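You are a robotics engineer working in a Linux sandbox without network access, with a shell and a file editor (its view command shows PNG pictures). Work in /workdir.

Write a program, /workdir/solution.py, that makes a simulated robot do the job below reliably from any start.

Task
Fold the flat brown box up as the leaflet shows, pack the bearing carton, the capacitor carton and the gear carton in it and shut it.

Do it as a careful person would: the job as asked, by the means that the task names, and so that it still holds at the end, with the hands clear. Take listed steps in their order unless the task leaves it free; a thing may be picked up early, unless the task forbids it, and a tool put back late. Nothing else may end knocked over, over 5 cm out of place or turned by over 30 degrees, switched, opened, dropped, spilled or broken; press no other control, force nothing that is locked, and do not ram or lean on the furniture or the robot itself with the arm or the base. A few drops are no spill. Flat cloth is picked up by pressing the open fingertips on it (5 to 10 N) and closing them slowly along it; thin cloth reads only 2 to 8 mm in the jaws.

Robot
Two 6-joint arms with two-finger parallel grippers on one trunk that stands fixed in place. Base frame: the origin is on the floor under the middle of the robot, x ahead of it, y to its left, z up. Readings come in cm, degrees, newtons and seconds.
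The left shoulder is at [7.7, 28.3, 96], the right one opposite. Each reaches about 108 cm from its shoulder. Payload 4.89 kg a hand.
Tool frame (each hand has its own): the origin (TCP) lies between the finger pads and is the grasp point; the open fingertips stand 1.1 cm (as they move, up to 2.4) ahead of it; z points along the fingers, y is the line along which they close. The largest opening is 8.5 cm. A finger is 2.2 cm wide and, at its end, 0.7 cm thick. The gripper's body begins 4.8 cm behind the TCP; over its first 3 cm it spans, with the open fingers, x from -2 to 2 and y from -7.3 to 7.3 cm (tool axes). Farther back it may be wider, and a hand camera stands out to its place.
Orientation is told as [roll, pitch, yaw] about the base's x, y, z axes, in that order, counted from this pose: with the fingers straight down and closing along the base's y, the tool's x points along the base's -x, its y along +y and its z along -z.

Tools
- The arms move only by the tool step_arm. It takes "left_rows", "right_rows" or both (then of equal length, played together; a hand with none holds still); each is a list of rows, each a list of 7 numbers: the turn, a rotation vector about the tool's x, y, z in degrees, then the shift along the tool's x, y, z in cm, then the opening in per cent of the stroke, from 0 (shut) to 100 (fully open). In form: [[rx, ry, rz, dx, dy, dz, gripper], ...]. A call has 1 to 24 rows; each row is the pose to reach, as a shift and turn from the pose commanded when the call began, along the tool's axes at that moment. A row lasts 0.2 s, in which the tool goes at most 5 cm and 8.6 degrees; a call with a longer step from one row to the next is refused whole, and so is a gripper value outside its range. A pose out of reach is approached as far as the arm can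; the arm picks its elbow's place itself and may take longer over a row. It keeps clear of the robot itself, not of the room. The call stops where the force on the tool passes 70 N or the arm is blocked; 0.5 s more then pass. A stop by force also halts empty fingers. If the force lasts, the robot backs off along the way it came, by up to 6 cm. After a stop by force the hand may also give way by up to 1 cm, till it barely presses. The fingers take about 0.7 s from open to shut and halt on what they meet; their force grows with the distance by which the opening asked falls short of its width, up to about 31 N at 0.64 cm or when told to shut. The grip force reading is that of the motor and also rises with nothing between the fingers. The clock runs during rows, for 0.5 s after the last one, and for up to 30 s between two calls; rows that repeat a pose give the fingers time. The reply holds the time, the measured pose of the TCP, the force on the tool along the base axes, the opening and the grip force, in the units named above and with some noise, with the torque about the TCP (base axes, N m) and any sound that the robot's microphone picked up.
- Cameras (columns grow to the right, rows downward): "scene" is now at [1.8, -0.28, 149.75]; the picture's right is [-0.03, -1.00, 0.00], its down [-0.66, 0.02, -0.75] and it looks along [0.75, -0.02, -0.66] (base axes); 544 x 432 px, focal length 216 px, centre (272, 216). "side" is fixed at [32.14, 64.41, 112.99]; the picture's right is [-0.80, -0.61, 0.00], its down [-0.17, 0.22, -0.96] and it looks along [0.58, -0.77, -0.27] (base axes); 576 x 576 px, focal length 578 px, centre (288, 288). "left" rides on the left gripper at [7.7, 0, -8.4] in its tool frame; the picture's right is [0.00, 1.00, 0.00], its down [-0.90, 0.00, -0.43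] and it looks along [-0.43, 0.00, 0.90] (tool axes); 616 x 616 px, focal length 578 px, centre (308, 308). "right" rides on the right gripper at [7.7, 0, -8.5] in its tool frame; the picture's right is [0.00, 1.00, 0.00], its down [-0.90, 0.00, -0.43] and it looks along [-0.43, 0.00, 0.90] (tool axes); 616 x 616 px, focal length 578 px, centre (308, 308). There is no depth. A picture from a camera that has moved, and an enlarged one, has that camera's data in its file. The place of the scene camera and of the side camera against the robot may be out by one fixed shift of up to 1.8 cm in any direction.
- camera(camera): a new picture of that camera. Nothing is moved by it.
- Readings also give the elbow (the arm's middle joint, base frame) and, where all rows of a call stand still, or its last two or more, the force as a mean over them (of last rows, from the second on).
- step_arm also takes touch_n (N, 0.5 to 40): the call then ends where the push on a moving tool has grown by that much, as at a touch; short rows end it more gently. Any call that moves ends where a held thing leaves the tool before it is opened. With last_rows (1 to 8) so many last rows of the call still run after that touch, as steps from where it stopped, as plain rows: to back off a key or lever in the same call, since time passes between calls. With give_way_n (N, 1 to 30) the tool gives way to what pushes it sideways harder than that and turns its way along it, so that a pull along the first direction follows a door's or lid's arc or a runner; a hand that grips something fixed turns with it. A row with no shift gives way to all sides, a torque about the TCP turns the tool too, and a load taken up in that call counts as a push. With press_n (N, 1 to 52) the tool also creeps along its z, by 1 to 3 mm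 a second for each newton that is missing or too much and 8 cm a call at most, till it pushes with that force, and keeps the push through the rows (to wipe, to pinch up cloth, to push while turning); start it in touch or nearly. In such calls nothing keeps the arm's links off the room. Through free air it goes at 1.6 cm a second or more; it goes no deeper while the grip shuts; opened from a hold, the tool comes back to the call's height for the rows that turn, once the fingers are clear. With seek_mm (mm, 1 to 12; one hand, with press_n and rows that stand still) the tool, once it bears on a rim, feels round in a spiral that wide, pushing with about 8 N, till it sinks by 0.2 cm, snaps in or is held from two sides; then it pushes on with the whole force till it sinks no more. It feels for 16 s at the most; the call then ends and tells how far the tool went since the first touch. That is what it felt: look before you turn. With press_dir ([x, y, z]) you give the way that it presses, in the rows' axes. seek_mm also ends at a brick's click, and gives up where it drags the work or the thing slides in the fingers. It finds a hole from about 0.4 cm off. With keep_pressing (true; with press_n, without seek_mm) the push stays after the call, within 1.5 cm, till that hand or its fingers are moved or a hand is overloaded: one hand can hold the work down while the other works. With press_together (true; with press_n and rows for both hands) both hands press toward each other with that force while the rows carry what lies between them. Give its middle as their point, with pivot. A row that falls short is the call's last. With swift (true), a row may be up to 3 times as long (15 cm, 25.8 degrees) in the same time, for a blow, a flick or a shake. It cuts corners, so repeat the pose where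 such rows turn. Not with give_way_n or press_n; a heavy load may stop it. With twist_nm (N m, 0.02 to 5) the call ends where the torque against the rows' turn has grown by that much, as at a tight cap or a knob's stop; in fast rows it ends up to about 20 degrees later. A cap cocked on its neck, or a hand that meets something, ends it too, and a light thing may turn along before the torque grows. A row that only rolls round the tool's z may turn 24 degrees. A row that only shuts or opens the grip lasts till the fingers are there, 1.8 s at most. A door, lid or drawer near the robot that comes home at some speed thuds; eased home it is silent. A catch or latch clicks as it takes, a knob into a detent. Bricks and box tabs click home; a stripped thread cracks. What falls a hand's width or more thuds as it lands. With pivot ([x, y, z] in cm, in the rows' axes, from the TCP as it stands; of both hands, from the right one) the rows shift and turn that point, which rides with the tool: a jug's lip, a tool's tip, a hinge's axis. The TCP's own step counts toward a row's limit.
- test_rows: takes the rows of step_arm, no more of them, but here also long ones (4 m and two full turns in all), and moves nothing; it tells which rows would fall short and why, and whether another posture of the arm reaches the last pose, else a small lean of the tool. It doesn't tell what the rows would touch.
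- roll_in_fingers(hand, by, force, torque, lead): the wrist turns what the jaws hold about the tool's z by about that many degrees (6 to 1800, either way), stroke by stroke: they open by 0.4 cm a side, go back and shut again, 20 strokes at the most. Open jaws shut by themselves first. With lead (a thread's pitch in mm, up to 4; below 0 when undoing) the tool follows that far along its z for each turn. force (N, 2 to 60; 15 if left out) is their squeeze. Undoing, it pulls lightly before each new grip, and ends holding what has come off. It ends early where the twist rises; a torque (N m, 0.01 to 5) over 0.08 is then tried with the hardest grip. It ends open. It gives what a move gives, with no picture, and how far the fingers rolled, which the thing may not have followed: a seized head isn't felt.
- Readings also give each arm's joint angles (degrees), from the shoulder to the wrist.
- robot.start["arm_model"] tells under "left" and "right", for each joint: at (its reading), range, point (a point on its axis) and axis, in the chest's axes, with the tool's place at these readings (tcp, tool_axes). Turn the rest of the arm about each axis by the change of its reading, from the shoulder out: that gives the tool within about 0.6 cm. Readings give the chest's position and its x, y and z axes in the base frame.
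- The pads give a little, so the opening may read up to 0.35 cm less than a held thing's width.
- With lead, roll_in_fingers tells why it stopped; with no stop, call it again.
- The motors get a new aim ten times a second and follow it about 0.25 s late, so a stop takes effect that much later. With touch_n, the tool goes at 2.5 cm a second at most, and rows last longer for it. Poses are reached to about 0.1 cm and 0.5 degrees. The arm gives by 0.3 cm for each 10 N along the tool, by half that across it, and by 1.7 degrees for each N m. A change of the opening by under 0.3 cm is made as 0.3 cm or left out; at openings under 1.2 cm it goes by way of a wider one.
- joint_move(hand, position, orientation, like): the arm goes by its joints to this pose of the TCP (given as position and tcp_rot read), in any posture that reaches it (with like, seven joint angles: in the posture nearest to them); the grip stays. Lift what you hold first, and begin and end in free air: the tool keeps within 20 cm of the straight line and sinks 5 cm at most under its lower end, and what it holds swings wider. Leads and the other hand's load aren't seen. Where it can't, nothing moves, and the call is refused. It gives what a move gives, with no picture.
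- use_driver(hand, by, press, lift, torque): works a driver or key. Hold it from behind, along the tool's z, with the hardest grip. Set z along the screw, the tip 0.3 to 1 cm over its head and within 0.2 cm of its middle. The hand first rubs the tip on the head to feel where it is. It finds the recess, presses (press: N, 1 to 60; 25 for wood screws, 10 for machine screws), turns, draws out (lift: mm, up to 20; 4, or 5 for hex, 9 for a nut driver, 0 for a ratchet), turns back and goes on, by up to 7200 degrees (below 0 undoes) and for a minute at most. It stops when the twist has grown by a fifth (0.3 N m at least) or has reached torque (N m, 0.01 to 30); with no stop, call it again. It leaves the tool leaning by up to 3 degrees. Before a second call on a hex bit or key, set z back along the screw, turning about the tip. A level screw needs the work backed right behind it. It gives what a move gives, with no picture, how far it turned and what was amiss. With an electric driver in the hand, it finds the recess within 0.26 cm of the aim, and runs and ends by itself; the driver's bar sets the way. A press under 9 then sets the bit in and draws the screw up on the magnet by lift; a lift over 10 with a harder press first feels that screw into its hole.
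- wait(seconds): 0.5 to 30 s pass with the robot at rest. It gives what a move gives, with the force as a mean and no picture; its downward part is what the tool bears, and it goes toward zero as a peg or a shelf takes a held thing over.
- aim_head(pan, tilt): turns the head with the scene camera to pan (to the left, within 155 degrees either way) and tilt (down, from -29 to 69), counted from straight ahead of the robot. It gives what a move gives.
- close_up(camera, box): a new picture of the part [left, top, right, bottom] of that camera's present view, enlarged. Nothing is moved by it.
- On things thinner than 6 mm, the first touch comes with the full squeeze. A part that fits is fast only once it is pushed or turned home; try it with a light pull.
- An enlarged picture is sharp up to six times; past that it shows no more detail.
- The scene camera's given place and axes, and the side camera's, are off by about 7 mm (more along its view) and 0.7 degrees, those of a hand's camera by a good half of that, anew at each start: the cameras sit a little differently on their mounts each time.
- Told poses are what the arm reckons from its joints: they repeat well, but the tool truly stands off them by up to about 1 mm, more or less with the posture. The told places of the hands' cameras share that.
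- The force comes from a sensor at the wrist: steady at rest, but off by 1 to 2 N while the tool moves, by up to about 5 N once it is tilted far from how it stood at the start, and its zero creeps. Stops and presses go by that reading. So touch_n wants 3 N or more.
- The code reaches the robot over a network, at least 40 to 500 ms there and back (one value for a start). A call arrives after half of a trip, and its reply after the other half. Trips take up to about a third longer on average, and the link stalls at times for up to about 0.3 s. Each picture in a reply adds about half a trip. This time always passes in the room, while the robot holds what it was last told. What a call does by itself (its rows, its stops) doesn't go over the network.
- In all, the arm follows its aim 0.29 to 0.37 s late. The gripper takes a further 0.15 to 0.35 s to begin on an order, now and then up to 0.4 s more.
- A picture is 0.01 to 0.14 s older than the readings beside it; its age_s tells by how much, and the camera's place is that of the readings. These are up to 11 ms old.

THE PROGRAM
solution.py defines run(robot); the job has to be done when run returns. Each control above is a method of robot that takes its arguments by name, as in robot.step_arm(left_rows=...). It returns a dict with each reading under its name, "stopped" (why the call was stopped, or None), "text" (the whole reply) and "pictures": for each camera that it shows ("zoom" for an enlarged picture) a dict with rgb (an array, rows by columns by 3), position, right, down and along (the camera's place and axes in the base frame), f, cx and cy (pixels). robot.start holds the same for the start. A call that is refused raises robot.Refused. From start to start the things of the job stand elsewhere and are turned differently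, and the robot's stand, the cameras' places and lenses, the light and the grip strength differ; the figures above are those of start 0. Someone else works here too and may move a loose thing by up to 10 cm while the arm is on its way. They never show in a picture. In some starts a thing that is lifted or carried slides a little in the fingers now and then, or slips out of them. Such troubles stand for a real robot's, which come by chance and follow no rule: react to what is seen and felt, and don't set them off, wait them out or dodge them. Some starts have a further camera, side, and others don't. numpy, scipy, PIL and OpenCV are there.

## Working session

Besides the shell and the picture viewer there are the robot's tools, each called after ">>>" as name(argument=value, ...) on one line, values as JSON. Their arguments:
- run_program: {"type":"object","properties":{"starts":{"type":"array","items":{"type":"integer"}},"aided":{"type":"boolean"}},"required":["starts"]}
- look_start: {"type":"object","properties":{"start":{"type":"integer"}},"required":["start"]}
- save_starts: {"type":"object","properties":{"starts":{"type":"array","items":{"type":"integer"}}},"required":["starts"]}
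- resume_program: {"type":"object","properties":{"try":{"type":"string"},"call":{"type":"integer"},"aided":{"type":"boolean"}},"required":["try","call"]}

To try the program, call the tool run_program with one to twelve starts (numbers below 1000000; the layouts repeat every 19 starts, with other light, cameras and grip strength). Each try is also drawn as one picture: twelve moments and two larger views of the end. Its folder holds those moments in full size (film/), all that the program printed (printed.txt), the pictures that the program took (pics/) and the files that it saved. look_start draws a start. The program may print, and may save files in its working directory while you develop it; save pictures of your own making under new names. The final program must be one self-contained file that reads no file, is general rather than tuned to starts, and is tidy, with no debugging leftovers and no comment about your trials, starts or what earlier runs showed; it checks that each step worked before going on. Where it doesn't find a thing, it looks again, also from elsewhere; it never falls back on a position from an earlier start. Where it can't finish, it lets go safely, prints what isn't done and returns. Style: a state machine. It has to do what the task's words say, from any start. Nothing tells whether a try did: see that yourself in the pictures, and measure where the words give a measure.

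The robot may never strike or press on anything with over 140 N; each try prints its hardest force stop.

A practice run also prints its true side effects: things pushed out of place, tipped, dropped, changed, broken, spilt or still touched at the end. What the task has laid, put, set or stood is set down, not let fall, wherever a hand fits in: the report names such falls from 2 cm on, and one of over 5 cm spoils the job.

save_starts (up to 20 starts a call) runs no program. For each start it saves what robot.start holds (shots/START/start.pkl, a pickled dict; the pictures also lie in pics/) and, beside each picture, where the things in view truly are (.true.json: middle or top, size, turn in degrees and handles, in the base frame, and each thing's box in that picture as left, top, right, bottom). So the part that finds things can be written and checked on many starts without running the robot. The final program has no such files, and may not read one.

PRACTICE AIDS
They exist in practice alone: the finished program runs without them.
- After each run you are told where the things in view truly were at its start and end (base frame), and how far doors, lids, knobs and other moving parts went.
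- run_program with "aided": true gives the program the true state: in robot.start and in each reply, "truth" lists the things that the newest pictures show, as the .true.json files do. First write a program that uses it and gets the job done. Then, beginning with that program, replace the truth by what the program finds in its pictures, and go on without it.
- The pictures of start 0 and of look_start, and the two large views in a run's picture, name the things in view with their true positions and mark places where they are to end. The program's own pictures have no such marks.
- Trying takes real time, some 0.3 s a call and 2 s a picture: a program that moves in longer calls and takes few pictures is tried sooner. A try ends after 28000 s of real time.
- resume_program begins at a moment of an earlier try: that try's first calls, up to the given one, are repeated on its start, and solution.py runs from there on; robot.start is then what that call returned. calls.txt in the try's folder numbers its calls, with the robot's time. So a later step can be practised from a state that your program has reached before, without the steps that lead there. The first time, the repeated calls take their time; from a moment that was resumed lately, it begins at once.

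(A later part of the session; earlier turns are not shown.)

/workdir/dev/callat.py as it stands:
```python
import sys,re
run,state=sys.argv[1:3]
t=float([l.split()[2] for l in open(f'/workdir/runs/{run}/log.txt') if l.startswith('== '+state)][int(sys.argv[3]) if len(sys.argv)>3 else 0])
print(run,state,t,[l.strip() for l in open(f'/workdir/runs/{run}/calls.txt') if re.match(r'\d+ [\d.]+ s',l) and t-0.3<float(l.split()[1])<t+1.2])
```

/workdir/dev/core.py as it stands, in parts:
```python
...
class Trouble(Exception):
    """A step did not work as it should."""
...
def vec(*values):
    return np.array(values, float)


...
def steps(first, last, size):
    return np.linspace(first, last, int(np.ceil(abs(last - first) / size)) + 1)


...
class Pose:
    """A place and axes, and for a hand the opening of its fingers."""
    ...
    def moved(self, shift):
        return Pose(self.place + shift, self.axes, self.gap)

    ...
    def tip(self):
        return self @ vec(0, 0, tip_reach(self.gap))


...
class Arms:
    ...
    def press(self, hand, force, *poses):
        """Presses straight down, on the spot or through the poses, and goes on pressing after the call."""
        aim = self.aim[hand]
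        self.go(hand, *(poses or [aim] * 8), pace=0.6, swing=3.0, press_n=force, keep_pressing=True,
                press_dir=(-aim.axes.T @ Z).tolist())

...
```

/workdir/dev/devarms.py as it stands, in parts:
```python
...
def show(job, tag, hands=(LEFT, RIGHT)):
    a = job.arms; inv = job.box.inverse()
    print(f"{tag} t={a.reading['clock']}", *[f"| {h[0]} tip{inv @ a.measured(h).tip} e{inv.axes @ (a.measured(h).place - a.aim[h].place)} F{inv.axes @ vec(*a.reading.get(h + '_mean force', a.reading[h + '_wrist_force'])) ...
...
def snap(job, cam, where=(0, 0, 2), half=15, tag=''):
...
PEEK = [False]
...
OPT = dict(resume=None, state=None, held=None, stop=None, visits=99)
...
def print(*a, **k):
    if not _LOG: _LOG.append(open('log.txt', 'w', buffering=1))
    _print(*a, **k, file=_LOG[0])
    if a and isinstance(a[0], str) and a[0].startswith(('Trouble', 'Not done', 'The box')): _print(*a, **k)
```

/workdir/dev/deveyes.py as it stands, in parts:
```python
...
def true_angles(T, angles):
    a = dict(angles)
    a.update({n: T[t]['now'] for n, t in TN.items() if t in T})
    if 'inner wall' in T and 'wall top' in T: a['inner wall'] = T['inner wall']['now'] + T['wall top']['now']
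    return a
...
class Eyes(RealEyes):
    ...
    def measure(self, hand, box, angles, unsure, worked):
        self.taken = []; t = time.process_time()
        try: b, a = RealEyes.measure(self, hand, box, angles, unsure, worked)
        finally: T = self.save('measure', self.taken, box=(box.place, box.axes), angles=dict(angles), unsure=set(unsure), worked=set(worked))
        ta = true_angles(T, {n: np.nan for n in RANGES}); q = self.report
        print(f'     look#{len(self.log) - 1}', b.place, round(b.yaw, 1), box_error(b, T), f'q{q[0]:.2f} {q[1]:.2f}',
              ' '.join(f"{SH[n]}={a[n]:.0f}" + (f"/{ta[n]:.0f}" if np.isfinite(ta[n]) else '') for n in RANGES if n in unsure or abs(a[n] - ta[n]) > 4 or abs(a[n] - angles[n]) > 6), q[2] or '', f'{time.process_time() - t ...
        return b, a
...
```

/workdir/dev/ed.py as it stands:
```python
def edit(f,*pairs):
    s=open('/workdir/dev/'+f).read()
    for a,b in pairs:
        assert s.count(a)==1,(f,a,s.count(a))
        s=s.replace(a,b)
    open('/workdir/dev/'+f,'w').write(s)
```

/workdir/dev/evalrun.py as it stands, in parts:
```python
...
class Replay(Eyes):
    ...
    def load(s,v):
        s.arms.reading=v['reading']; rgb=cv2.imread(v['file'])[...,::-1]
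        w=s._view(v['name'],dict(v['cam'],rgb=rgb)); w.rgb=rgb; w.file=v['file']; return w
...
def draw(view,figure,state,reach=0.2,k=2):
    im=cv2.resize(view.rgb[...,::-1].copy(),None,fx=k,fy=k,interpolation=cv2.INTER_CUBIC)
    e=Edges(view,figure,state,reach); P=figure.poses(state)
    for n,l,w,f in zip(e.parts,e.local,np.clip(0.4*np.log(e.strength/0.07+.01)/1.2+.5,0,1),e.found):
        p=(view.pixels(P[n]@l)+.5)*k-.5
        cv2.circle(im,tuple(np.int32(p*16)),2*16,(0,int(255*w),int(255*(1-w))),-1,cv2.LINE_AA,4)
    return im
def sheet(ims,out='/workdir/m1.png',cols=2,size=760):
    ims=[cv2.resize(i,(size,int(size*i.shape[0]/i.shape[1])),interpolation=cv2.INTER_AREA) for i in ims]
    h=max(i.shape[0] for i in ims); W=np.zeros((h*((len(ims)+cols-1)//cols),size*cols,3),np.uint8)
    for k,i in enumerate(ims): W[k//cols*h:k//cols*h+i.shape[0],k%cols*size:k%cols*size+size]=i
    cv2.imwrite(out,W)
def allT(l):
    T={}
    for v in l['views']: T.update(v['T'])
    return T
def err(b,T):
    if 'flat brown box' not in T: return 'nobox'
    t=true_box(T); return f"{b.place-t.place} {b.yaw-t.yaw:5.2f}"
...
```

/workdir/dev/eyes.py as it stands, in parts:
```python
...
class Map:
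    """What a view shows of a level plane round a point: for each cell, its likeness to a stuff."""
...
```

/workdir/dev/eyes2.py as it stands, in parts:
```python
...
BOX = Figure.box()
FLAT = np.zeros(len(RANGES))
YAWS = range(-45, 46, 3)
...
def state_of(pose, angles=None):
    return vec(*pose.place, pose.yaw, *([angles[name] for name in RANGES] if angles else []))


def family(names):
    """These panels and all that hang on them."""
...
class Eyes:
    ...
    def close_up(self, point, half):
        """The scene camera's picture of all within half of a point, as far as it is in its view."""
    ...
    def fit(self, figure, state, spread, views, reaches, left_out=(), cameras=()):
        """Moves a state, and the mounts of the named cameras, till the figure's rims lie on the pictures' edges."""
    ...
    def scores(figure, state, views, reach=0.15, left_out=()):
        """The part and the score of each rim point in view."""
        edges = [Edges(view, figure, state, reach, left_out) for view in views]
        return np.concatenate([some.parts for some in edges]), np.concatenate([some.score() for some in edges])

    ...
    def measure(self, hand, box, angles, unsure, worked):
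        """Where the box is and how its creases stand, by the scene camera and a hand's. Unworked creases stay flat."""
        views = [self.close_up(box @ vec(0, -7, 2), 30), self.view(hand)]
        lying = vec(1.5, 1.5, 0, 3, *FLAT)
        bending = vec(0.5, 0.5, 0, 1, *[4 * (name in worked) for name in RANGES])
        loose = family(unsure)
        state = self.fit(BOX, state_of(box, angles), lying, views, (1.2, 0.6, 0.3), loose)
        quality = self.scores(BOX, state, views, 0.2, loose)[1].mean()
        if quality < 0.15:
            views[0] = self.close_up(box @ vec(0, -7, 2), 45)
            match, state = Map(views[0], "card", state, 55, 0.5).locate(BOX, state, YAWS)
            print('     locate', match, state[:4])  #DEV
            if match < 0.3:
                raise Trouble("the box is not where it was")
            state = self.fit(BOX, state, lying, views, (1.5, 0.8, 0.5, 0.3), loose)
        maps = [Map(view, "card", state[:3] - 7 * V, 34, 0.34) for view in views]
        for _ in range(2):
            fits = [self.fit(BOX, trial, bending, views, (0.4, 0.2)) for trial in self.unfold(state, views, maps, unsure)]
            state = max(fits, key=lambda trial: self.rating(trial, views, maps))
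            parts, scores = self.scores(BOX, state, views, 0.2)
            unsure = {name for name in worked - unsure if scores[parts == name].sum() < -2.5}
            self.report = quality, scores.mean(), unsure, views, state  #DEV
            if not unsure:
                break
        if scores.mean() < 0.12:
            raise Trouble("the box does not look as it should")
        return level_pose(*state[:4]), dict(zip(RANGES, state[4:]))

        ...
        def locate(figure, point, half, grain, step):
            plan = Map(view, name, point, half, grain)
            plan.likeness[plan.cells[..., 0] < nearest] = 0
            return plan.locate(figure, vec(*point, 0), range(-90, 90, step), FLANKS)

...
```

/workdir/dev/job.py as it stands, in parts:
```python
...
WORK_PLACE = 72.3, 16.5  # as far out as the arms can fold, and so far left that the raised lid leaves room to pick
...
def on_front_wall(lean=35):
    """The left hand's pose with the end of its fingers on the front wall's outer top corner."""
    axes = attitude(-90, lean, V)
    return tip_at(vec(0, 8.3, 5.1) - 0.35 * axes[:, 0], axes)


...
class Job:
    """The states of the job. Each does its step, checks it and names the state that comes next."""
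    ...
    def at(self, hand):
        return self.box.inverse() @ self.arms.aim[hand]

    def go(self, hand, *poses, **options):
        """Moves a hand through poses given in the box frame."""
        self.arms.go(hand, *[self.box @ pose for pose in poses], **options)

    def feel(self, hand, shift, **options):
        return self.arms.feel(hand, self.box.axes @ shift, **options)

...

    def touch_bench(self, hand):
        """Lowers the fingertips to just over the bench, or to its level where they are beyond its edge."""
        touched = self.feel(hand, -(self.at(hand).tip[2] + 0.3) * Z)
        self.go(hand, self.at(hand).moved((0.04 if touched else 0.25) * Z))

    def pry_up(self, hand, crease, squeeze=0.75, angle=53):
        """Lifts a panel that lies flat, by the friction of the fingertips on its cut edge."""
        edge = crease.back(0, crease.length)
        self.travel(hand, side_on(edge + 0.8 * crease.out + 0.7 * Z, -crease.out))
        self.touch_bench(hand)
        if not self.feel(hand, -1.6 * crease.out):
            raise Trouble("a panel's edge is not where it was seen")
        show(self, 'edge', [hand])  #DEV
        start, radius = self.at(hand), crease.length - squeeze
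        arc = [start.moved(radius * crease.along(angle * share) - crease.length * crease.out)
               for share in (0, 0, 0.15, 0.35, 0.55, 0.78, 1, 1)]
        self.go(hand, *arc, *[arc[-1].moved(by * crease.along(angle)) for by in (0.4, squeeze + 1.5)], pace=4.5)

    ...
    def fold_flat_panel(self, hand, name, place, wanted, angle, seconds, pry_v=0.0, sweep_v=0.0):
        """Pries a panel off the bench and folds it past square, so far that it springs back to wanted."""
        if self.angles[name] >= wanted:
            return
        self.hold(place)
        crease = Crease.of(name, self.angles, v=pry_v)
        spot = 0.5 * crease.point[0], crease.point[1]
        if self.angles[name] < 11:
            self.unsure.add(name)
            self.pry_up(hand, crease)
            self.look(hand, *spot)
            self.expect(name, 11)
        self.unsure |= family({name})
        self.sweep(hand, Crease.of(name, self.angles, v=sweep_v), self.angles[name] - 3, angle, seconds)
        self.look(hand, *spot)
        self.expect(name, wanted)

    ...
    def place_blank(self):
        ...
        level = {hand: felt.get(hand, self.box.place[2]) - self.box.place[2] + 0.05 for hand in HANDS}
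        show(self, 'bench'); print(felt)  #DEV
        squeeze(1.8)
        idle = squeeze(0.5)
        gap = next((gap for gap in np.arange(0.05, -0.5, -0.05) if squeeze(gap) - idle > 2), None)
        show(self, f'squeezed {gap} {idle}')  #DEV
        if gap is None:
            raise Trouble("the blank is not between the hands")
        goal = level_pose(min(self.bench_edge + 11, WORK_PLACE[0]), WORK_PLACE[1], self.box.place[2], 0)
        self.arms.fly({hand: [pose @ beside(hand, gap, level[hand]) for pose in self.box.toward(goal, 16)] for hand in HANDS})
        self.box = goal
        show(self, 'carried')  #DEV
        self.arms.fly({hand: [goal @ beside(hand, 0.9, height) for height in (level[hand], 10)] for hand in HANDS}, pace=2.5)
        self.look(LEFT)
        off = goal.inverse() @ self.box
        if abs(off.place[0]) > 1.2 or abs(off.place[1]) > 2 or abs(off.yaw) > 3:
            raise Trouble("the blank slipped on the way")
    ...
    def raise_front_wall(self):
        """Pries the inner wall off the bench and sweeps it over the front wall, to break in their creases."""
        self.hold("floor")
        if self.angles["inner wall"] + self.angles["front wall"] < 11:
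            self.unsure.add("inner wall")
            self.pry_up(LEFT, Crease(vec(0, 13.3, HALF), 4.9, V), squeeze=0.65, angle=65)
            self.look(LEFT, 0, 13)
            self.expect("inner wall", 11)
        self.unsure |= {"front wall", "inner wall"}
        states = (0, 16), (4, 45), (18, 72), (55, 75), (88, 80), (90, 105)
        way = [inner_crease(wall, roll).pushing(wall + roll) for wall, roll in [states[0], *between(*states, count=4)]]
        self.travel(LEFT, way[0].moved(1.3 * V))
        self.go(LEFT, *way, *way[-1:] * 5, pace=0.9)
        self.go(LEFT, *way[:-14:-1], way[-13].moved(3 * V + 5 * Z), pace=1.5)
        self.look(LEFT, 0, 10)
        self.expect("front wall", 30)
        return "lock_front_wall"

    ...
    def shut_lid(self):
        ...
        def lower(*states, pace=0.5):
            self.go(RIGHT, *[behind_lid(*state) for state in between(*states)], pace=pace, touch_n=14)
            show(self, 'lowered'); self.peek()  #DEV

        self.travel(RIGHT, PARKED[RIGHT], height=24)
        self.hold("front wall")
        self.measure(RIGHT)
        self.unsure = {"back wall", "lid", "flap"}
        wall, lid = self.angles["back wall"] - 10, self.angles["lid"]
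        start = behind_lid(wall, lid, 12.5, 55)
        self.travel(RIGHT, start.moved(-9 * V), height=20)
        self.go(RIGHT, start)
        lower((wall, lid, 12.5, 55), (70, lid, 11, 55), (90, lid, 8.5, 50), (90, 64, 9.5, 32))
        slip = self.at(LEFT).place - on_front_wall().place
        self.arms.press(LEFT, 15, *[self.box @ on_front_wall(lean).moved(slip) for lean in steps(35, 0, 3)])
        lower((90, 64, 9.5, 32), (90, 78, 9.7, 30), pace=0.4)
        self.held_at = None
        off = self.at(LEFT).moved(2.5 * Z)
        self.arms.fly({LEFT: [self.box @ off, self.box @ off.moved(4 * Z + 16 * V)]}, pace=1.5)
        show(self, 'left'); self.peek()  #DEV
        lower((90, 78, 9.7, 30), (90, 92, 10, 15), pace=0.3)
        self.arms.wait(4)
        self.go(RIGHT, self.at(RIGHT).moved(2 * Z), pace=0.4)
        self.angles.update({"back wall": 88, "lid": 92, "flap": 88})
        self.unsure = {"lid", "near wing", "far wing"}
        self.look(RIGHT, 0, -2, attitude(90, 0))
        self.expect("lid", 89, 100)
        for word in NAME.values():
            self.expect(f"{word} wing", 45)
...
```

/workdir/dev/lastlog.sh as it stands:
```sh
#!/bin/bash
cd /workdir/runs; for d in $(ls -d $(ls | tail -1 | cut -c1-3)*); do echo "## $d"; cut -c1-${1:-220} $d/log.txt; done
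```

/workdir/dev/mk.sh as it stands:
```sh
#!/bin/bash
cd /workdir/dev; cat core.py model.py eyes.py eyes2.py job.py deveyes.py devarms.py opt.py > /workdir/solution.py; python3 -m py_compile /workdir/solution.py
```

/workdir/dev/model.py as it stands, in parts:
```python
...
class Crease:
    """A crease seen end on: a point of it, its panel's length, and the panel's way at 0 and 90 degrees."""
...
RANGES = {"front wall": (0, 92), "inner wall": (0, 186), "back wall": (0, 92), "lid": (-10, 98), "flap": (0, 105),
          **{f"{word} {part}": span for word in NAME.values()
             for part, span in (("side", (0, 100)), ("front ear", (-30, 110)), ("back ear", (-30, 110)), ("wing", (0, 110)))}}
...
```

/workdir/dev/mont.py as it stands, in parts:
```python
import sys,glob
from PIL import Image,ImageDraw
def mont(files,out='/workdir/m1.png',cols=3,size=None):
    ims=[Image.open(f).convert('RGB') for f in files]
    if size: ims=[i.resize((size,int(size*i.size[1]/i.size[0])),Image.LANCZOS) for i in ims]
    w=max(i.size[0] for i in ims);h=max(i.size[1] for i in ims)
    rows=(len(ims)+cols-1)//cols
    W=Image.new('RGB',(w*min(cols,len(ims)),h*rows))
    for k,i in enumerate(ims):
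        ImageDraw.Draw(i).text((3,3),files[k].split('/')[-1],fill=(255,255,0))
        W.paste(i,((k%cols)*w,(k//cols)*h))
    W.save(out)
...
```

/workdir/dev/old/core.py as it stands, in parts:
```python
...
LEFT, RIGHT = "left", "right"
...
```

View /workdir/m1.png

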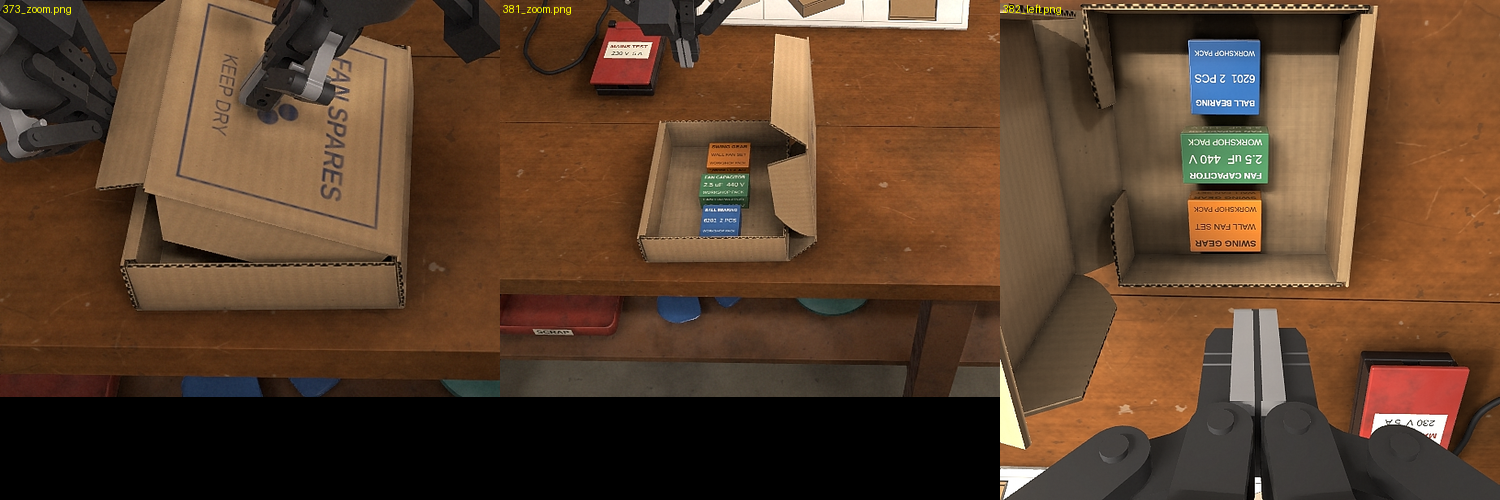

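```bash
cd /workdir/dev; sed -n 30,80p evalrun.py; python3 - <<'E'
exec(open('/workdir/dev/evalrun.py').read().split("if __name__")[0])
E=Replay('045_start214')
l=E.log[44]; print(l['kind'],l['state'],l['unsure'],{k:round(v) for k,v in l['angles'].items()},l['box'][0], [v['file'] for v in l['views']])
E.mounts,E.tints=l['mounts'],l['tints']
views=[E.load(v) for v in l['views'][:2]]
box=Pose(*l['box']); loose=family(l['unsure'])
st=E.fit(BOX,state_of(box,l['angles']),vec(1.5,1.5,0,3,*FLAT),views,(1.2,0.6,0.3),loose)
print(st[:4],E.scores(BOX,st,views,0.2,loose)[1].mean(),len(E.scores(BOX,st,views,0.2,loose)[1]))
for v in views: 
    p,s=E.scores(BOX,st,[v],0.2,loose); print({n:(int((p==n).sum()),round(float(s[p==n].mean()),2)) for n in set(p)})
print(l['views'][0]['T']['flat brown box']['centre'])
E
```

```text
    e=Edges(view,figure,state,reach); P=figure.poses(state)
    for n,l,w,f in zip(e.parts,e.local,np.clip(0.4*np.log(e.strength/0.07+.01)/1.2+.5,0,1),e.found):
        p=(view.pixels(P[n]@l)+.5)*k-.5
        cv2.circle(im,tuple(np.int32(p*16)),2*16,(0,int(255*w),int(255*(1-w))),-1,cv2.LINE_AA,4)
    return im
def sheet(ims,out='/workdir/m1.png',cols=2,size=760):
    ims=[cv2.resize(i,(size,int(size*i.shape[0]/i.shape[1])),interpolation=cv2.INTER_AREA) for i in ims]
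    h=max(i.shape[0] for i in ims); W=np.zeros((h*((len(ims)+cols-1)//cols),size*cols,3),np.uint8)
    for k,i in enumerate(ims): W[k//cols*h:k//cols*h+i.shape[0],k%cols*size:k%cols*size+size]=i
    cv2.imwrite(out,W)
def allT(l):
    T={}
    for v in l['views']: T.update(v['T'])
    return T
def err(b,T):
    if 'flat brown box' not in T: return 'nobox'
    t=true_box(T); return f"{b.place-t.place} {b.yaw-t.yaw:5.2f}"
def start(run):
    E=Replay(run); E.cur=E.log[0]; t=time.time()
    b=E.find_blank(); print('find',err(b,allT(E.cur)),round(time.time()-t,1)); t=time.time()
    l=E.log[1]; views=[E.load(v) for v in l['views']]
    b=E.calibrate(views,b); print('calib',err(b,allT(l)),round(time.time()-t,1))
    b=E.settle(b,76.03); print('settle',err(b,allT(l)))
    return E,b
if __name__=='__main__':
    E,b=start(sys.argv[1])
    pickle.dump(E.mounts,open(f'/tmp/{sys.argv[1]}.mounts','wb'))
    sheet([draw(v,BOX,E.surveyed) for v in E.survey[:4]])
measure shut_lid {'lid', 'flap', 'back wall'} {'front wall': 89, 'inner wall': 180, 'back wall': 38, 'lid': 0, 'flap': 61, 'near side': 89, 'near front ear': 96, 'near back ear': 92, 'near wing': 89, 'far side': 88, 'far front ear': 86, 'far back ear': 92, 'far wing': 91} [54.36 15.77 76.08] ['/workdir/runs/045_start214/pics/381_zoom.png', '/workdir/runs/045_start214/pics/382_left.png', '/workdir/runs/045_start214/pics/383_zoom.png']
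[54.24 15.32 76.08  1.13] 0.09309802359595613 475
{'near back ear': (24, 0.05), 'near front ear': (14, 0.16), 'far side': (22, 0.37), 'near side': (56, 0.34), 'wall top': (48, -0.28), 'near tab': (4, 0.0), 'far back ear': (25, -0.14), 'inner wall': (41, 0.2), 'far tab': (6, -0.17), 'floor': (24, -0.25), 'front wall': (8, -0.29)}
{'near back ear': (15, 0.17), 'near front ear': (12, 0.34), 'far side': (22, 0.55), 'near side': (22, 0.53), 'wall top': (48, -0.25), 'near tab': (4, 0.33), 'far back ear': (19, 0.01), 'inner wall': (43, 0.32), 'far tab': (6, 0.27), 'floor': (9, -0.33), 'front wall': (3, -0.25)}
[54.3, 14.4, 76.1]
```

```bash
cd /workdir/dev; python3 callat.py 045_start214 shut_lid; python3 - <<'E'
from ed import edit
edit('job.py',
("""        lower((90, 64, 9.5, 32), (90, 78, 9.7, 30), pace=0.4)
""","""        show(self, 'pivoted'); self.peek()  #DEV
        lower((90, 64, 9.5, 32), (90, 78, 9.7, 30), pace=0.4)
"""))
E
cat > opt.py <<'E'
PEEK[0]='scene'
OPT.update(resume='045_start214', visits=1)
_lg = Job.let_go
def lg(self):
    show(self, 'stopped'); self.peek(); snap(self, LEFT); snap(self, RIGHT)
    _lg(self); self.peek()
Job.let_go = lg
OPT['visits']=2
E
./mk.sh; cat model.py | sed -n 1,125p
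```

```text
045_start214 shut_lid 705.4 ['313 705.4 s step_arm', '314 705.5 s close_up', '315 705.6 s camera', '316 705.9 s camera']


# ---------------------------------------------------------------- the blank

CARD = 0.3
HALF = CARD / 2
NEAR, FAR = -1, 1
NAME = {NEAR: "near", FAR: "far"}


def across(root, end, root_half, end_half):
    """The outline of a panel that hangs on a crease across the blank."""
    return [(-root_half, root), (root_half, root), (end_half, end), (-end_half, end)]


class Panel:
    """A convex piece of the flat blank. Its outline begins with the crease that it hangs on."""

    def __init__(self, parent, outline, side=FAR):
        corners = np.array([(side * u, v, 0.0) for u, v in outline])
        if np.cross(corners[1] - corners[0], corners[2] - corners[1])[2] < 0:
            corners = np.roll(corners[::-1], 2, axis=0)
        self.parent, self.corners = parent, corners
        spans = np.roll(corners, -1, axis=0) - corners
        self.runs = spans / np.linalg.norm(spans, axis=1, keepdims=True)
        self.outward = np.cross(self.runs, Z)
        self.depth = ((corners[0] - corners) @ self.outward[0]).max()
        counts = np.maximum(1, (np.linalg.norm(spans, axis=1) / 0.7).astype(int))
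        self.edge = np.repeat(np.arange(len(corners)), counts)
        shares = np.concatenate([(np.arange(count) + 0.5) / count for count in counts])
        self.rim = corners[self.edge] + shares[:, None] * spans[self.edge]

    def folded(self, angle):
        spin = turn(self.runs[0], angle)
        return Pose(self.corners[0] - spin @ self.corners[0], spin)

    def holds(self, points, margin=0.0):
        return (points @ self.outward.T < (self.corners * self.outward).sum(axis=1) + margin).all(axis=1)

    def on_crease(self, points):
        offsets = points - self.corners[0]
        along = offsets @ self.runs[0]
        return (np.abs(offsets @ self.outward[0]) < 0.1) & (along > 0) & (along < (self.corners[1] - self.corners[0]) @ self.runs[0])


PANELS = {
    "floor": Panel(None, across(-8.15, 8.15, 8.65, 8.65)),
    "front wall": Panel("floor", across(8.15, 12.95, 8.75, 8.75)),
    "wall top": Panel("front wall", across(12.95, 13.64, 8.35, 8.35)),
    "inner wall": Panel("wall top", across(13.64, 18.2, 8.35, 8.05)),
    "back wall": Panel("floor", across(-8.15, -12.97, 8.6, 8.6)),
    "lid": Panel("back wall", across(-12.97, -28.26, 8.25, 8.25)),
    "flap": Panel("lid", across(-28.26, -32.3, 7.7, 6.45)),
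}
for which, word in NAME.items():
    PANELS.update({
        f"{word} side": Panel("floor", [(8.65, -7.85), (8.65, 7.85), (13.45, 7.85), (13.45, -7.85)], which),
        f"{word} front ear": Panel(f"{word} side", [(8.95, 7.82), (13.25, 7.82), (13.25, 11.8), (12.2, 13.75), (8.95, 13.75)], which),
        f"{word} back ear": Panel(f"{word} side", [(8.95, -7.82), (13.25, -7.82), (13.25, -11.35), (12.2, -13.3), (8.95, -13.3)], which),
        f"{word} wing": Panel("lid", [(8.2, -27.62), (8.2, -13.57), (8.9, -13.72), (9.65, -14.17), (10.5, -15.07),
                                      (11.4, -16.37), (12.25, -17.97), (12.25, -26.02)], which),
        f"{word} tab": Panel("inner wall", [(3.1, 18.2), (6.3, 18.2), (6.3, 18.5), (3.1, 18.5)], which),
    })


CARTONS = {"bearing": vec(4.4, 4.4, 2.4), "capacitor": vec(3.4, 5.8, 2.6), "gear": vec(4.0, 5.2, 2.2)}


def panel_poses(box, angles):
    """Where each panel's middle plane is. The inner wall's angle counts both creases of the wall's top."""
    roll = angles.get("inner wall", 0.0)
    top = max(roll / 4, roll - 90)
    angles = {**angles, "wall top": top, "inner wall": roll - top}
    poses = {"floor": box @ ORIGIN.moved(HALF * Z)}
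    for name, panel in PANELS.items():
        if panel.parent:
            poses[name] = poses[panel.parent] @ panel.folded(angles.get(name, 0.0))
    return poses


class Crease:
    """A crease seen end on: a point of it, its panel's length, and the panel's way at 0 and 90 degrees."""

    def __init__(self, point, length, out, up=Z):
        self.point, self.length, self.out, self.up = point, length, out, up

    @classmethod
    def of(cls, name, angles, u=0.0, v=0.0):
        """The crease that a panel hangs on, in the box frame, next to the flat blank's point u, v."""
        panel = PANELS[name]
        parent = panel_poses(ORIGIN, angles)[panel.parent]
        root, run = panel.corners[0], panel.runs[0]
        return cls(parent @ (root + (vec(u, v, 0) - root) @ run * run), panel.depth,
                   parent.axes @ -panel.outward[0], parent.axes @ Z)

    def along(self, angle):
        return cos(angle) * self.out + sin(angle) * self.up

    def ahead(self, angle):
        """The direction in which the panel moves as it is folded."""
        return self.along(angle + 90)

    def back(self, angle, radius):
        """A point on the panel's outer face."""
        return self.point + radius * self.along(angle) - HALF * self.ahead(angle)

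    def tip_on(self, angle, radius, axes):
        """The hand's pose with its shut fingertips on the panel's outer face."""
        return tip_against(self.back(angle, radius), axes, self.ahead(angle))

    def pushing(self, angle):
        """The pose in which upright shut fingers hold the panel of a level crease at this angle."""
        if angle > 90:
            return self.tip_on(angle, self.length - 1.4, UPRIGHT)
        corner = self.back(angle, self.length) - 1.4 * Z - 0.55 * cos(angle) ** 2 * self.out
        return tip_against(np.maximum(corner, [-np.inf, -np.inf, CARD]), UPRIGHT, -self.out)


RANGES = {"front wall": (0, 92), "inner wall": (0, 186), "back wall": (0, 92), "lid": (-10, 98), "flap": (0, 105),
          **{f"{word} {part}": span for word in NAME.values()
             for part, span in (("side", (0, 100)), ("front ear", (-30, 110)), ("back ear", (-30, 110)), ("wing", (0, 110)))}}


class Carton:
    """Where a carton's underside is, and its width, length and height as it lies."""
```

>>> resume_program(try="045_start214", call=316, aided=true)

```text
start 214: the program ran to its end; ended at 759 s after 29 calls; force stops 0; side effects: none; picture: runs/046_start214/film.png
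truly, at the start (base frame, cm): flat brown box middle [55.2, -10.2, 76.1], turned 167.0 degrees; bearing carton middle [80.6, 4.2, 77.2], turned -73.0 degrees; flat brown box inside top [55.1, -10.4, 76.3], turned 167.0 degrees; capacitor carton middle [80.4, -6.8, 77.3], turned -106.0 degrees; gear carton middle [80.2, -15.3, 77.1], turned -90.0 degrees; flat brown box left lid wing middle [60.3, -32.9, 76.1], turned to 0.0 degrees (shut 90.0, open 0.0); flat brown box left back ear middle [63.6, -22.9, 76.1], turned to 0.0 degrees (shut 90.0, open 0.0); flat brown box inner wall middle [58.7, 5.4, 76.1], turned to 0.0 degrees (shut 90.0, open 0.0); flat brown box lid middle [50.6, -30.3, 76.1], turned to -0.0 degrees (shut 90.0, open 0.0); flat brown box back wall middle [52.8, -20.5, 76.1], turned to -0.0 degrees (shut 90.0, open 0.0); flat brown box wall top middle [58.1, 2.8, 76.1], turned to -0.0 degrees (shut 90.0, open 0.0); flat brown box left side middle [66.0, -12.7, 76.1], turned to 0.0 degrees (shut 90.0, open 0.0); test block lid middle [77.3, 30.0, 79.0], turned to -0.0 degrees (shut 0.0, open 100.0); flat brown box front wall middle [57.5, 0.1, 76.1], turned to -0.0 degrees (shut 90.0, open 0.0); flat brown box lid flap middle [48.5, -39.7, 76.1], turned to 0.0 degrees (shut 90.0, open 0.0); flat brown box left front ear middle [68.3, -2.2, 76.1], turned to -0.0 degrees (shut 90.0, open 0.0)
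truly, at the end (base frame, cm): flat brown box middle [54.3, 15.2, 76.1], turned -179.0 degrees; bearing carton middle [49.5, 14.8, 77.5], turned -89.0 degrees; flat brown box inside top [54.3, 15.0, 76.3], turned -179.0 degrees; capacitor carton middle [54.5, 14.9, 77.6], turned -89.0 degrees; gear carton middle [59.6, 14.8, 77.4], turned -89.0 degrees; flat brown box lid flap middle [54.5, 6.2, 96.1], turned to 58.6 degrees (shut 90.0, open 0.0); flat brown box lid middle [54.6, 4.2, 87.5], turned to 42.2 degrees (shut 90.0, open 0.0); flat brown box left lid wing middle [62.7, 6.3, 87.7], turned to 90.6 degrees (shut 90.0, open 0.0); flat brown box right lid wing middle [46.3, 5.9, 87.7], turned to 89.6 degrees (shut 90.0, open 0.0); flat brown box wall top middle [54.1, 23.0, 81.0], turned to 86.1 degrees (shut 90.0, open 0.0); flat brown box inner wall middle [54.1, 22.6, 78.6], turned to 93.0 degrees (shut 90.0, open 0.0); flat brown box front wall middle [54.1, 23.4, 78.6], turned to 89.4 degrees (shut 90.0, open 0.0); flat brown box left side middle [63.0, 15.4, 78.6], turned to 89.1 degrees (shut 90.0, open 0.0); flat brown box right side middle [45.6, 15.0, 78.6], turned to 89.1 degrees (shut 90.0, open 0.0); flat brown box left front ear middle [59.9, 23.2, 78.6], turned to 89.6 degrees (shut 90.0, open 0.0); flat brown box right front ear middle [48.3, 22.9, 78.6], turned to 89.6 degrees (shut 90.0, open 0.0)
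truly, parts that move: flat brown box left lid wing turns from 90 (shut) to 0 (open) degrees: 0 at the start, 0 to 158 on the way, 90.6 at the end; flat brown box left back ear turns from 90 (shut) to 0 (open) degrees: 0 at the start, -25.4 to 164.6 on the way, 88.9 at the end; flat brown box inner wall turns from 90 (shut) to 0 (open) degrees: 0 at the start, 0 to 124.1 on the way, 93 at the end; flat brown box lid turns from 90 (shut) to 0 (open) degrees: -0 at the start, -0.4 to 78 on the way, 42.2 at the end; flat brown box back wall turns from 90 (shut) to 0 (open) degrees: -0 at the start, -0.2 to 90.6 on the way, 73.8 at the end; flat brown box wall top turns from 90 (shut) to 0 (open) degrees: -0 at the start, -0 to 87.4 on the way, 86.1 at the end; flat brown box left side turns from 90 (shut) to 0 (open) degrees: 0 at the start, 0 to 145.2 on the way, 89.1 at the end; test block lid turns from 0 (shut) to 100 (open) degrees: -0 at the start, -0 to -0 on the way, -0 at the end
Trouble with shutting the lid: the right arm was stopped (stopped in row 8 (right hand): the force on the tool changed by as much as was asked; the commanded pose now lies on the row's line, as far along as the tool got).
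```

```bash
cd /workdir/dev; ./lastlog.sh 300 | sed -e 's/bear\[.*//'; cd /workdir/runs/046_start214; ls pics/*.png | xargs -n1 basename | tr '\n' ' '; for d in ../045_*; do grep "^lowered" $d/log.txt | sed -n 2p | cut -c1-220; done; python3 /workdir/dev/mont.py 3 500 $(ls pics/*.png | tail -8 | head -6)
```

```text
## 046_start214
resumed shut_lid 705.4 705.9
== shut_lid 705.9
     look#0 [54.38 15.76 76.08] 1.3 err[-0.02 -0.14  0.08] 0.04 q0.33 0.32 nfe=96/90 ffe=86/90  0.2s
lowered t=743.5 | l tip[0.15 8.16 5.11] e[ 0.15  0.09 -0.28] F[ 0.46  2.69 21.1 ] g0.0 | r tip[0.19 0.92 9.6 ] e[ 0.19 -0.01 -0.05] F[-0.16 -2.9  -0.5 ] g0.0
     >  box[0.03 0.14 0.02] yaw 1.0 tilt 0 fS=89 nFE=90 fFE=90 FW=90 WT=82 IW=97 BW=91 LID=63 FLAP=58 nW=90 fW=91 unseen:nS,nBE,fBE 
pivoted t=746.9 | l tip[0.15 8.08 5.09] e[ 0.16  0.05 -0.09] F[-0.47  5.71 25.3 ] g0.0 | r tip[0.19 0.84 9.72] e[ 0.19 -0.09  0.07] F[-0.7  -4.59  1.8 ] g0.0
     >  box[0.03 0.14 0.02] yaw 1.0 tilt 0 fS=89 nFE=90 fFE=90 FW=91 WT=86 IW=94 BW=91 LID=62 FLAP=100 nW=90 fW=91 unseen:nS,nBE,fBE 
Trouble with shutting the lid: the right arm was stopped (stopped in row 8 (right hand): the force on the tool changed by as much as was asked; the commanded pose now lies on the row's line, as far along as the tool got).
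== recover 749.5
stopped t=749.5 | l tip[0.16 8.07 5.08] e[ 0.17  0.04 -0.1 ] F[-0.7   4.52 25.4 ] g0.0 | r tip[0.26 1.83 8.32] e[ 0.26 -0.1  -0.04] F[-0.45 -2.29 -1.7 ] g0.0
     >  box[0.03 0.14 0.02] yaw 1.0 tilt 0 fS=89 nFE=90 fFE=90 FW=91 WT=87 IW=93 BW=86 LID=78 FLAP=99 nW=90 fW=91 unseen:nS,nBE,fBE 
     >  box[0.03 0.14 0.02] yaw 1.0 tilt 0 fS=89 nFE=90 fFE=90 FW=91 WT=87 IW=93 BW=86 LID=78 FLAP=99 nW=90 fW=91 unseen:nS,nBE,fBE 
     >  box[0.03 0.14 0.02] yaw 1.0 tilt 0 fS=89 nFE=90 fFE=90 FW=91 WT=87 IW=93 BW=86 LID=78 FLAP=99 nW=90 fW=91 unseen:nS,nBE,fBE 
     >  box[-0.09 -0.56  0.02] yaw 1.0 tilt 0 nS=89 fS=89 nFE=90 fFE=90 FW=89 WT=86 IW=93 LID=42 FLAP=59 nW=90 unseen:nBE,fBE,BW,fW 
     look#1 [54.29 15.08 76.08] 1.6 err[-0.01 -0.12  0.08] 0.36 q0.30 0.33 bw=50 lid=42/42 flap=64/59 nfe=96/90  8.7s
== shut_lid 759.1
359_left.png 360_scene.png 366_zoom.png 367_right.png 376_zoom.png 378_zoom.png 380_zoom.png 381_left.png 382_right.png 386_zoom.png 388_zoom.png 389_left.png lowered t=714.3 | l tip[0.3  8.17 5.08] e[ 0.25  0.17 -0.  ] F[-0.99  7.63 23.4 ] g0.0 | r tip[0.06 1.97 7.45] e[ 0.06 -0.24 -0.2 ] F[-0.38 -2.79  5.6 ] g0.0
lowered t=899.7 | l tip[0.18 8.47 5.06] e[0.19 0.43 0.22] F[ 0.24 12.6  26.  ] g0.0 | r tip[0.05 1.88 8.09] e[ 0.05 -0.33  0.43] F[ 0.25 -5.92 10.8 ] g0.0
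lowered t=810.3 | l tip[0.23 8.21 4.99] e[ 0.21  0.21 -0.03] F[-0.17  6.41 22.5 ] g0.0 | r tip[-0.09  2.2   7.77] e[-0.09 -0.01  0.11] F[ 0.41 -2.52  2.3 ] g0.0
lowered t=797.2 | l tip[0.23 8.24 5.08] e[0.22 0.24 0.1 ] F[-1.96 10.03 24.6 ] g0.0 | r tip[-0.1   2.15  7.65] e[-0.1  -0.07 -0.01] F[ 0.18 -1.1   2.1 ] g0.0
lowered t=744.9 | l tip[0.02 8.21 5.1 ] e[0.06 0.24 0.06] F[-0.82  9.01 24.  ] g0.0 | r tip[-0.11  2.17  7.79] e[-0.09 -0.05  0.12] F[ 0.18 -2.2   2.1 ] g0.0
lowered t=774.2 | l tip[0.08 8.18 5.06] e[0.08 0.21 0.04] F[-2.53  7.12 24.3 ] g0.0 | r tip[-0.09  2.14  7.84] e[-0.07 -0.08  0.18] F[ 0.29 -1.    2.3 ] g0.0
lowered t=712.1 | l tip[0.17 8.09 5.06] e[ 0.17  0.09 -0.09] F[-0.74  5.33 23.3 ] g0.0 | r tip[-0.09  2.1   7.71] e[-0.09 -0.13  0.05] F[ 0.84 -1.93  1.8 ] g0.0
lowered t=746.0 | l tip[0.19 8.22 5.01] e[ 0.11  0.21 -0.01] F[ 0.14  7.1  23.1 ] g0.0 | r tip[-0.06  2.27  7.71] e[-0.05  0.06  0.05] F[ 0.17 -1.8   3.2 ] g0.0
lowered t=806.2 | l tip[0.09 8.22 5.04] e[0.06 0.24 0.02] F[-1.17  7.32 25.  ] g0.0 | r tip[0.03 2.2  7.81] e[ 0.03 -0.03  0.15] F[-0.9   0.02  1.3 ] g0.0
lowered t=724.2 | l tip[0.24 8.33 5.08] e[0.25 0.31 0.16] F[-0.41  9.12 24.  ] g0.0 | r tip[-0.09  2.26  8.07] e[-0.08  0.03  0.4 ] F[-0.61 -3.28  2.4 ] g0.0
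```

View /workdir/m1.png

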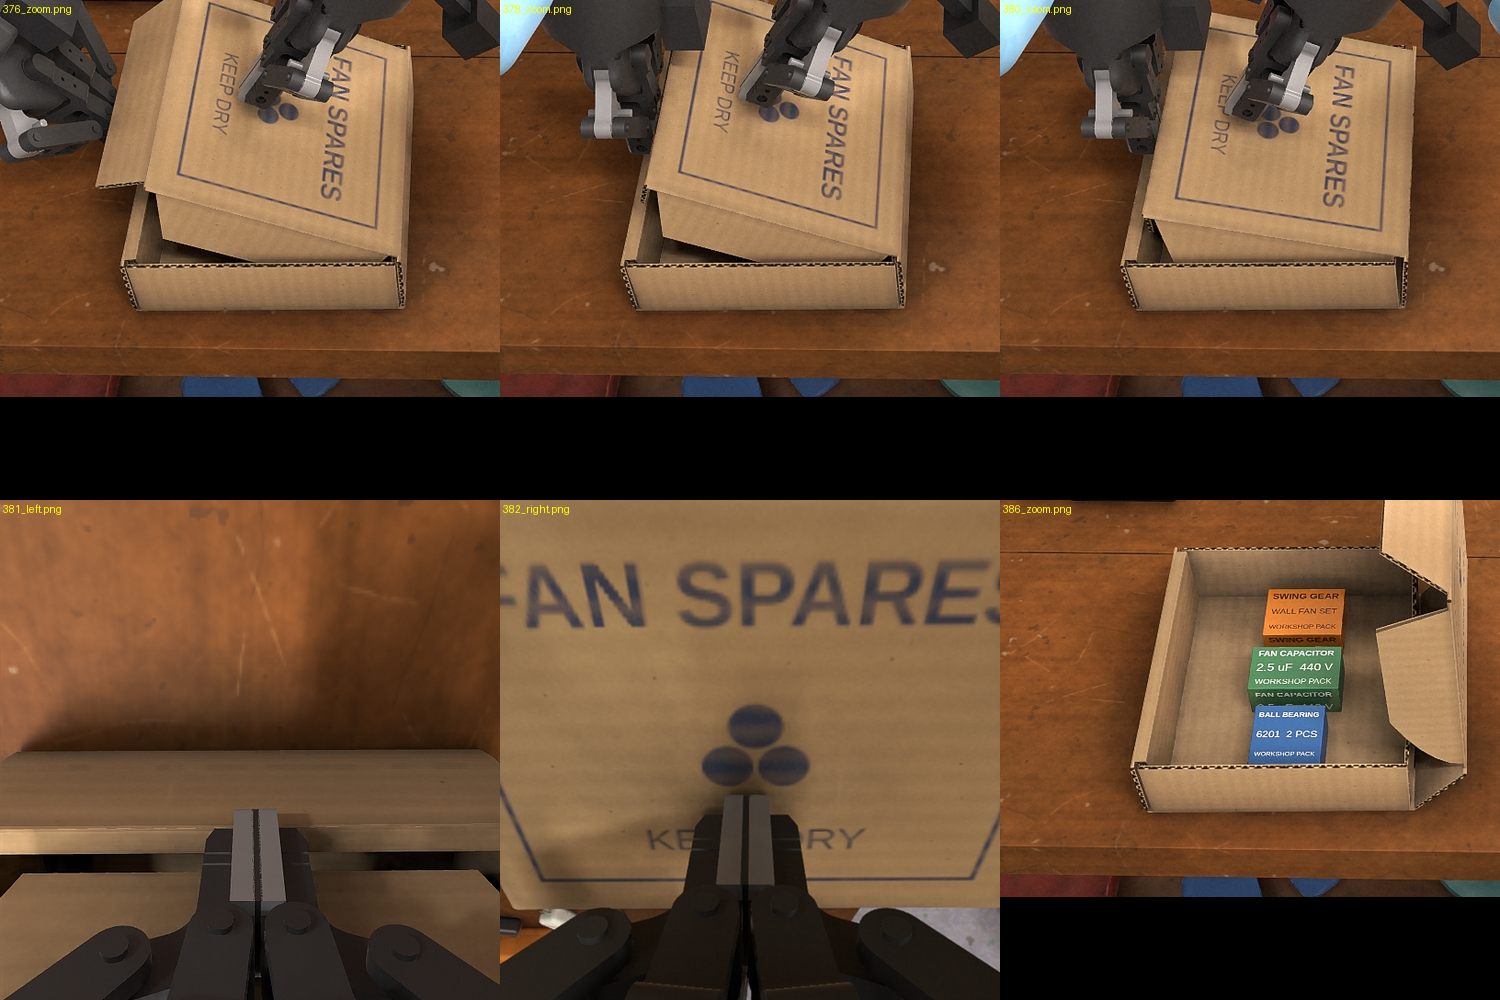

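```bash
cd /workdir/dev; cat > t8.py <<'E'
exec(open('/workdir/dev/evalrun.py').read().split("if __name__")[0])
ims=[]
for arg in sys.argv[1:]:
    run,_,i=arg.partition(':'); E=Replay(run); l=E.log[int(i)]
    E.mounts,E.tints=l['mounts'],l['tints']; E.cur=l
    E.view=lambda cam: E.load(l['views'][1])
    E.close_up=lambda p,h: E.load(l['views'][0] if h<40 or len(l['views'])<3 else l['views'][2])
    t=time.time()
    try:
        b,a=E.measure('left',Pose(*l['box']),l['angles'],l['unsure'],l['worked']); T=allT(l); ta=true_angles(T,{n:np.nan for n in RANGES})
        print(run,i,err(b,T),E.report[:3],{n:(round(a[n]),ta[n]) for n in l['unsure']},round(time.time()-t,1))
        ims+=[draw(v,BOX,E.report[4]) for v in E.report[3]]
    except Trouble as e: print(run,i,e)
if ims: sheet(ims[:4],size=600)
E
python3 t8.py 046_start214:1 045_start214:44
```

```text
046_start214 1 [-0.01 -0.12  0.08]  0.36 (np.float64(0.30450956718866945), np.float64(0.3278155787551558), set()) {'flap': (64, 58.6), 'lid': (42, 42.2), 'back wall': (50, nan)} 6.3
     locate 0.18028954 [ 21.74   3.82  76.08 -21.  ]
045_start214 44 the box is not where it was
```

View /workdir/m1.png

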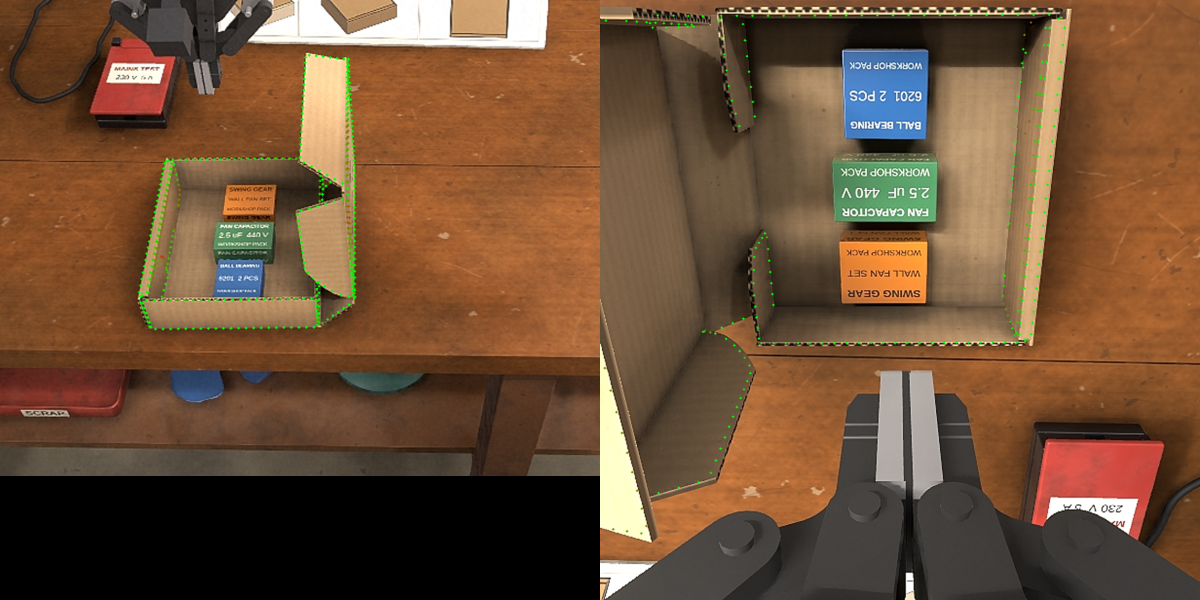

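```bash
cd /workdir/dev; cat /workdir/runs/045_*/log.txt /workdir/runs/033_*/log.txt | grep -o ' q0\.[0-9]* ' | sort | uniq -c | head -24 | tr '\n' ' '; python3 - <<'E'
from ed import edit
edit('eyes2.py',
("""        state = self.fit(BOX, state_of(box, angles), lying, views, (1.2, 0.6, 0.3), loose)
        quality = self.scores(BOX, state, views, 0.2, loose)[1].mean()
        if quality < 0.15:
            views[0] = self.close_up(box @ vec(0, -7, 2), 45)
            match, state = Map(views[0], "card", state, 55, 0.5).locate(BOX, state, YAWS)
            print('     locate', match, state[:4])  #DEV
            if match < 0.3:
                raise Trouble("the box is not where it was")
            state = self.fit(BOX, state, lying, views, (1.5, 0.8, 0.5, 0.3), loose)
""",
"""        state = self.fit(BOX, state_of(box, angles), lying, views, (1.2, 0.6, 0.3), loose)
        quality = self.scores(BOX, state, views, 0.2, loose)[1].mean()
        if quality < 0.2:
            views[0] = self.close_up(box @ vec(0, -7, 2), 45)
            rough = Map(views[0], "card", state, 55, 0.5).locate(BOX, state, YAWS, loose)[1]
            guesses = [vec(*(near[:2] + shift), *near[2:]) for near in (state, rough) for shift in product((-1.5, 0, 1.5), repeat=2)]
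            fits = [self.fit(BOX, guess, lying, views, (1.2, 0.6, 0.3), loose) for guess in guesses]
            state = max(fits, key=lambda trial: self.scores(BOX, trial, views, 0.2, loose)[1].sum())
            print('     locate', rough[:4], state[:4])  #DEV
"""))
edit('job.py',
("""    def touch_bench(self, hand):
        \"\"\"Lowers the fingertips to just over the bench, or to its level where they are beyond its edge.\"\"\"
        touched = self.feel(hand, -(self.at(hand).tip[2] + 0.3) * Z)
        self.go(hand, self.at(hand).moved((0.04 if touched else 0.25) * Z))

    def pry_up(self, hand, crease, squeeze=0.75, angle=53):
        \"\"\"Lifts a panel that lies flat, by the friction of the fingertips on its cut edge.\"\"\"
""",
"""    def touch_bench(self, hand, level):
        \"\"\"Lowers the fingertips to just over the bench, or to a level where they are beyond its edge.\"\"\"
        touched = self.feel(hand, -(self.at(hand).tip[2] + 0.3) * Z)
        self.go(hand, self.at(hand).moved((0.04 if touched else 0.3 + level) * Z))

    def pry_up(self, hand, name, crease, squeeze=0.75, angle=53):
        \"\"\"Lifts a panel that lies flat, by the friction of the fingertips on its cut edge.\"\"\"
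        self.unsure.add(name)
"""),
("""        self.touch_bench(hand)
""","""        self.touch_bench(hand, 0.12 if name in self.worked else 0.0)  # higher a second time, to clear the bench's edge
"""),
("""            self.unsure.add(name)
            self.pry_up(hand, crease)
""","""            self.pry_up(hand, name, crease)
"""),
("""            self.unsure.add("inner wall")
            self.pry_up(LEFT, Crease(""","""            self.pry_up(LEFT, "inner wall", Crease("""),
("min(self.bench_edge + 11, WORK_PLACE[0])","min(self.bench_edge + 10, WORK_PLACE[0])"),
("""        slip = self.at(LEFT).place - on_front_wall().place
        self.arms.press(LEFT, 15, *[self.box @ on_front_wall(lean).moved(slip) for lean in steps(35, 0, 3)])
        show(self, 'pivoted'); self.peek()  #DEV
        lower((90, 64, 9.5, 32), (90, 78, 9.7, 30), pace=0.4)
""",
"""        slip = self.at(LEFT).place - on_front_wall().place
        rock(35, 0)
        lower((90, 64, 9.5, 32), (90, 70, 9.6, 31), pace=0.4)
        rock(0, 10)  # makes way for the lid's edge, while the fingertips still guide the flap
        lower((90, 70, 9.6, 31), (90, 79, 9.7, 30), pace=0.4)
"""),
("""        lower((90, 78, 9.7, 30), (90, 92""","""        lower((90, 79, 9.7, 30), (90, 92"""),
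("""            show(self, 'lowered'); self.peek()  #DEV

""","""            show(self, 'lowered'); self.peek()  #DEV

        def rock(first, last):
            self.arms.press(LEFT, 15, *[self.box @ on_front_wall(lean).moved(slip) for lean in steps(first, last, 3)])
            show(self, 'rocked'); self.peek()  #DEV

"""))
E
python3 t8.py 046_start214:1 045_start214:44 045_start214:45; cat > opt.py <<'E'
PEEK[0]='scene'
OPT.update(resume='045_start214', visits=3)
E
./mk.sh
```

```text
     11  q0.00        1  q0.04        1  q0.24        1  q0.25       11  q0.26        9  q0.27       25  q0.28       26  q0.29       26  q0.30       36  q0.31       34  q0.32       32  q0.33       23  q0.34       24  q0.35       21  q0.36       38  q0.37       31  q0.38       15  q0.39       16  q0.40       23  q0.41       19  q0.42       13  q0.43        5  q0.44        5  q0.45  046_start214 1 [-0.01 -0.12  0.08]  0.36 (np.float64(0.30450956718866945), np.float64(0.3278155787551558), set()) {'flap': (64, 58.6), 'lid': (42, 42.2), 'back wall': (50, nan)} 6.4
     locate [54.24 13.82 76.08  0.  ] [54.27 14.27 76.08  1.39]
045_start214 44 [-0.06 -0.13  0.08]  0.17 (np.float64(0.09309802359595613), np.float64(0.3083641951189227), set()) {'flap': (54, 58.6), 'lid': (44, 42.6), 'back wall': (49, nan)} 7.2
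     locate [54.24 13.83 76.08  0.  ] [54.27 14.26 76.08  1.41]
045_start214 45 [-0.05 -0.16  0.08]  0.26 (np.float64(0.09478451111283376), np.float64(0.3094828120166067), set()) {'flap': (65, 58.6), 'lid': (42, 42.6), 'back wall': (50, nan)} 7.4
```

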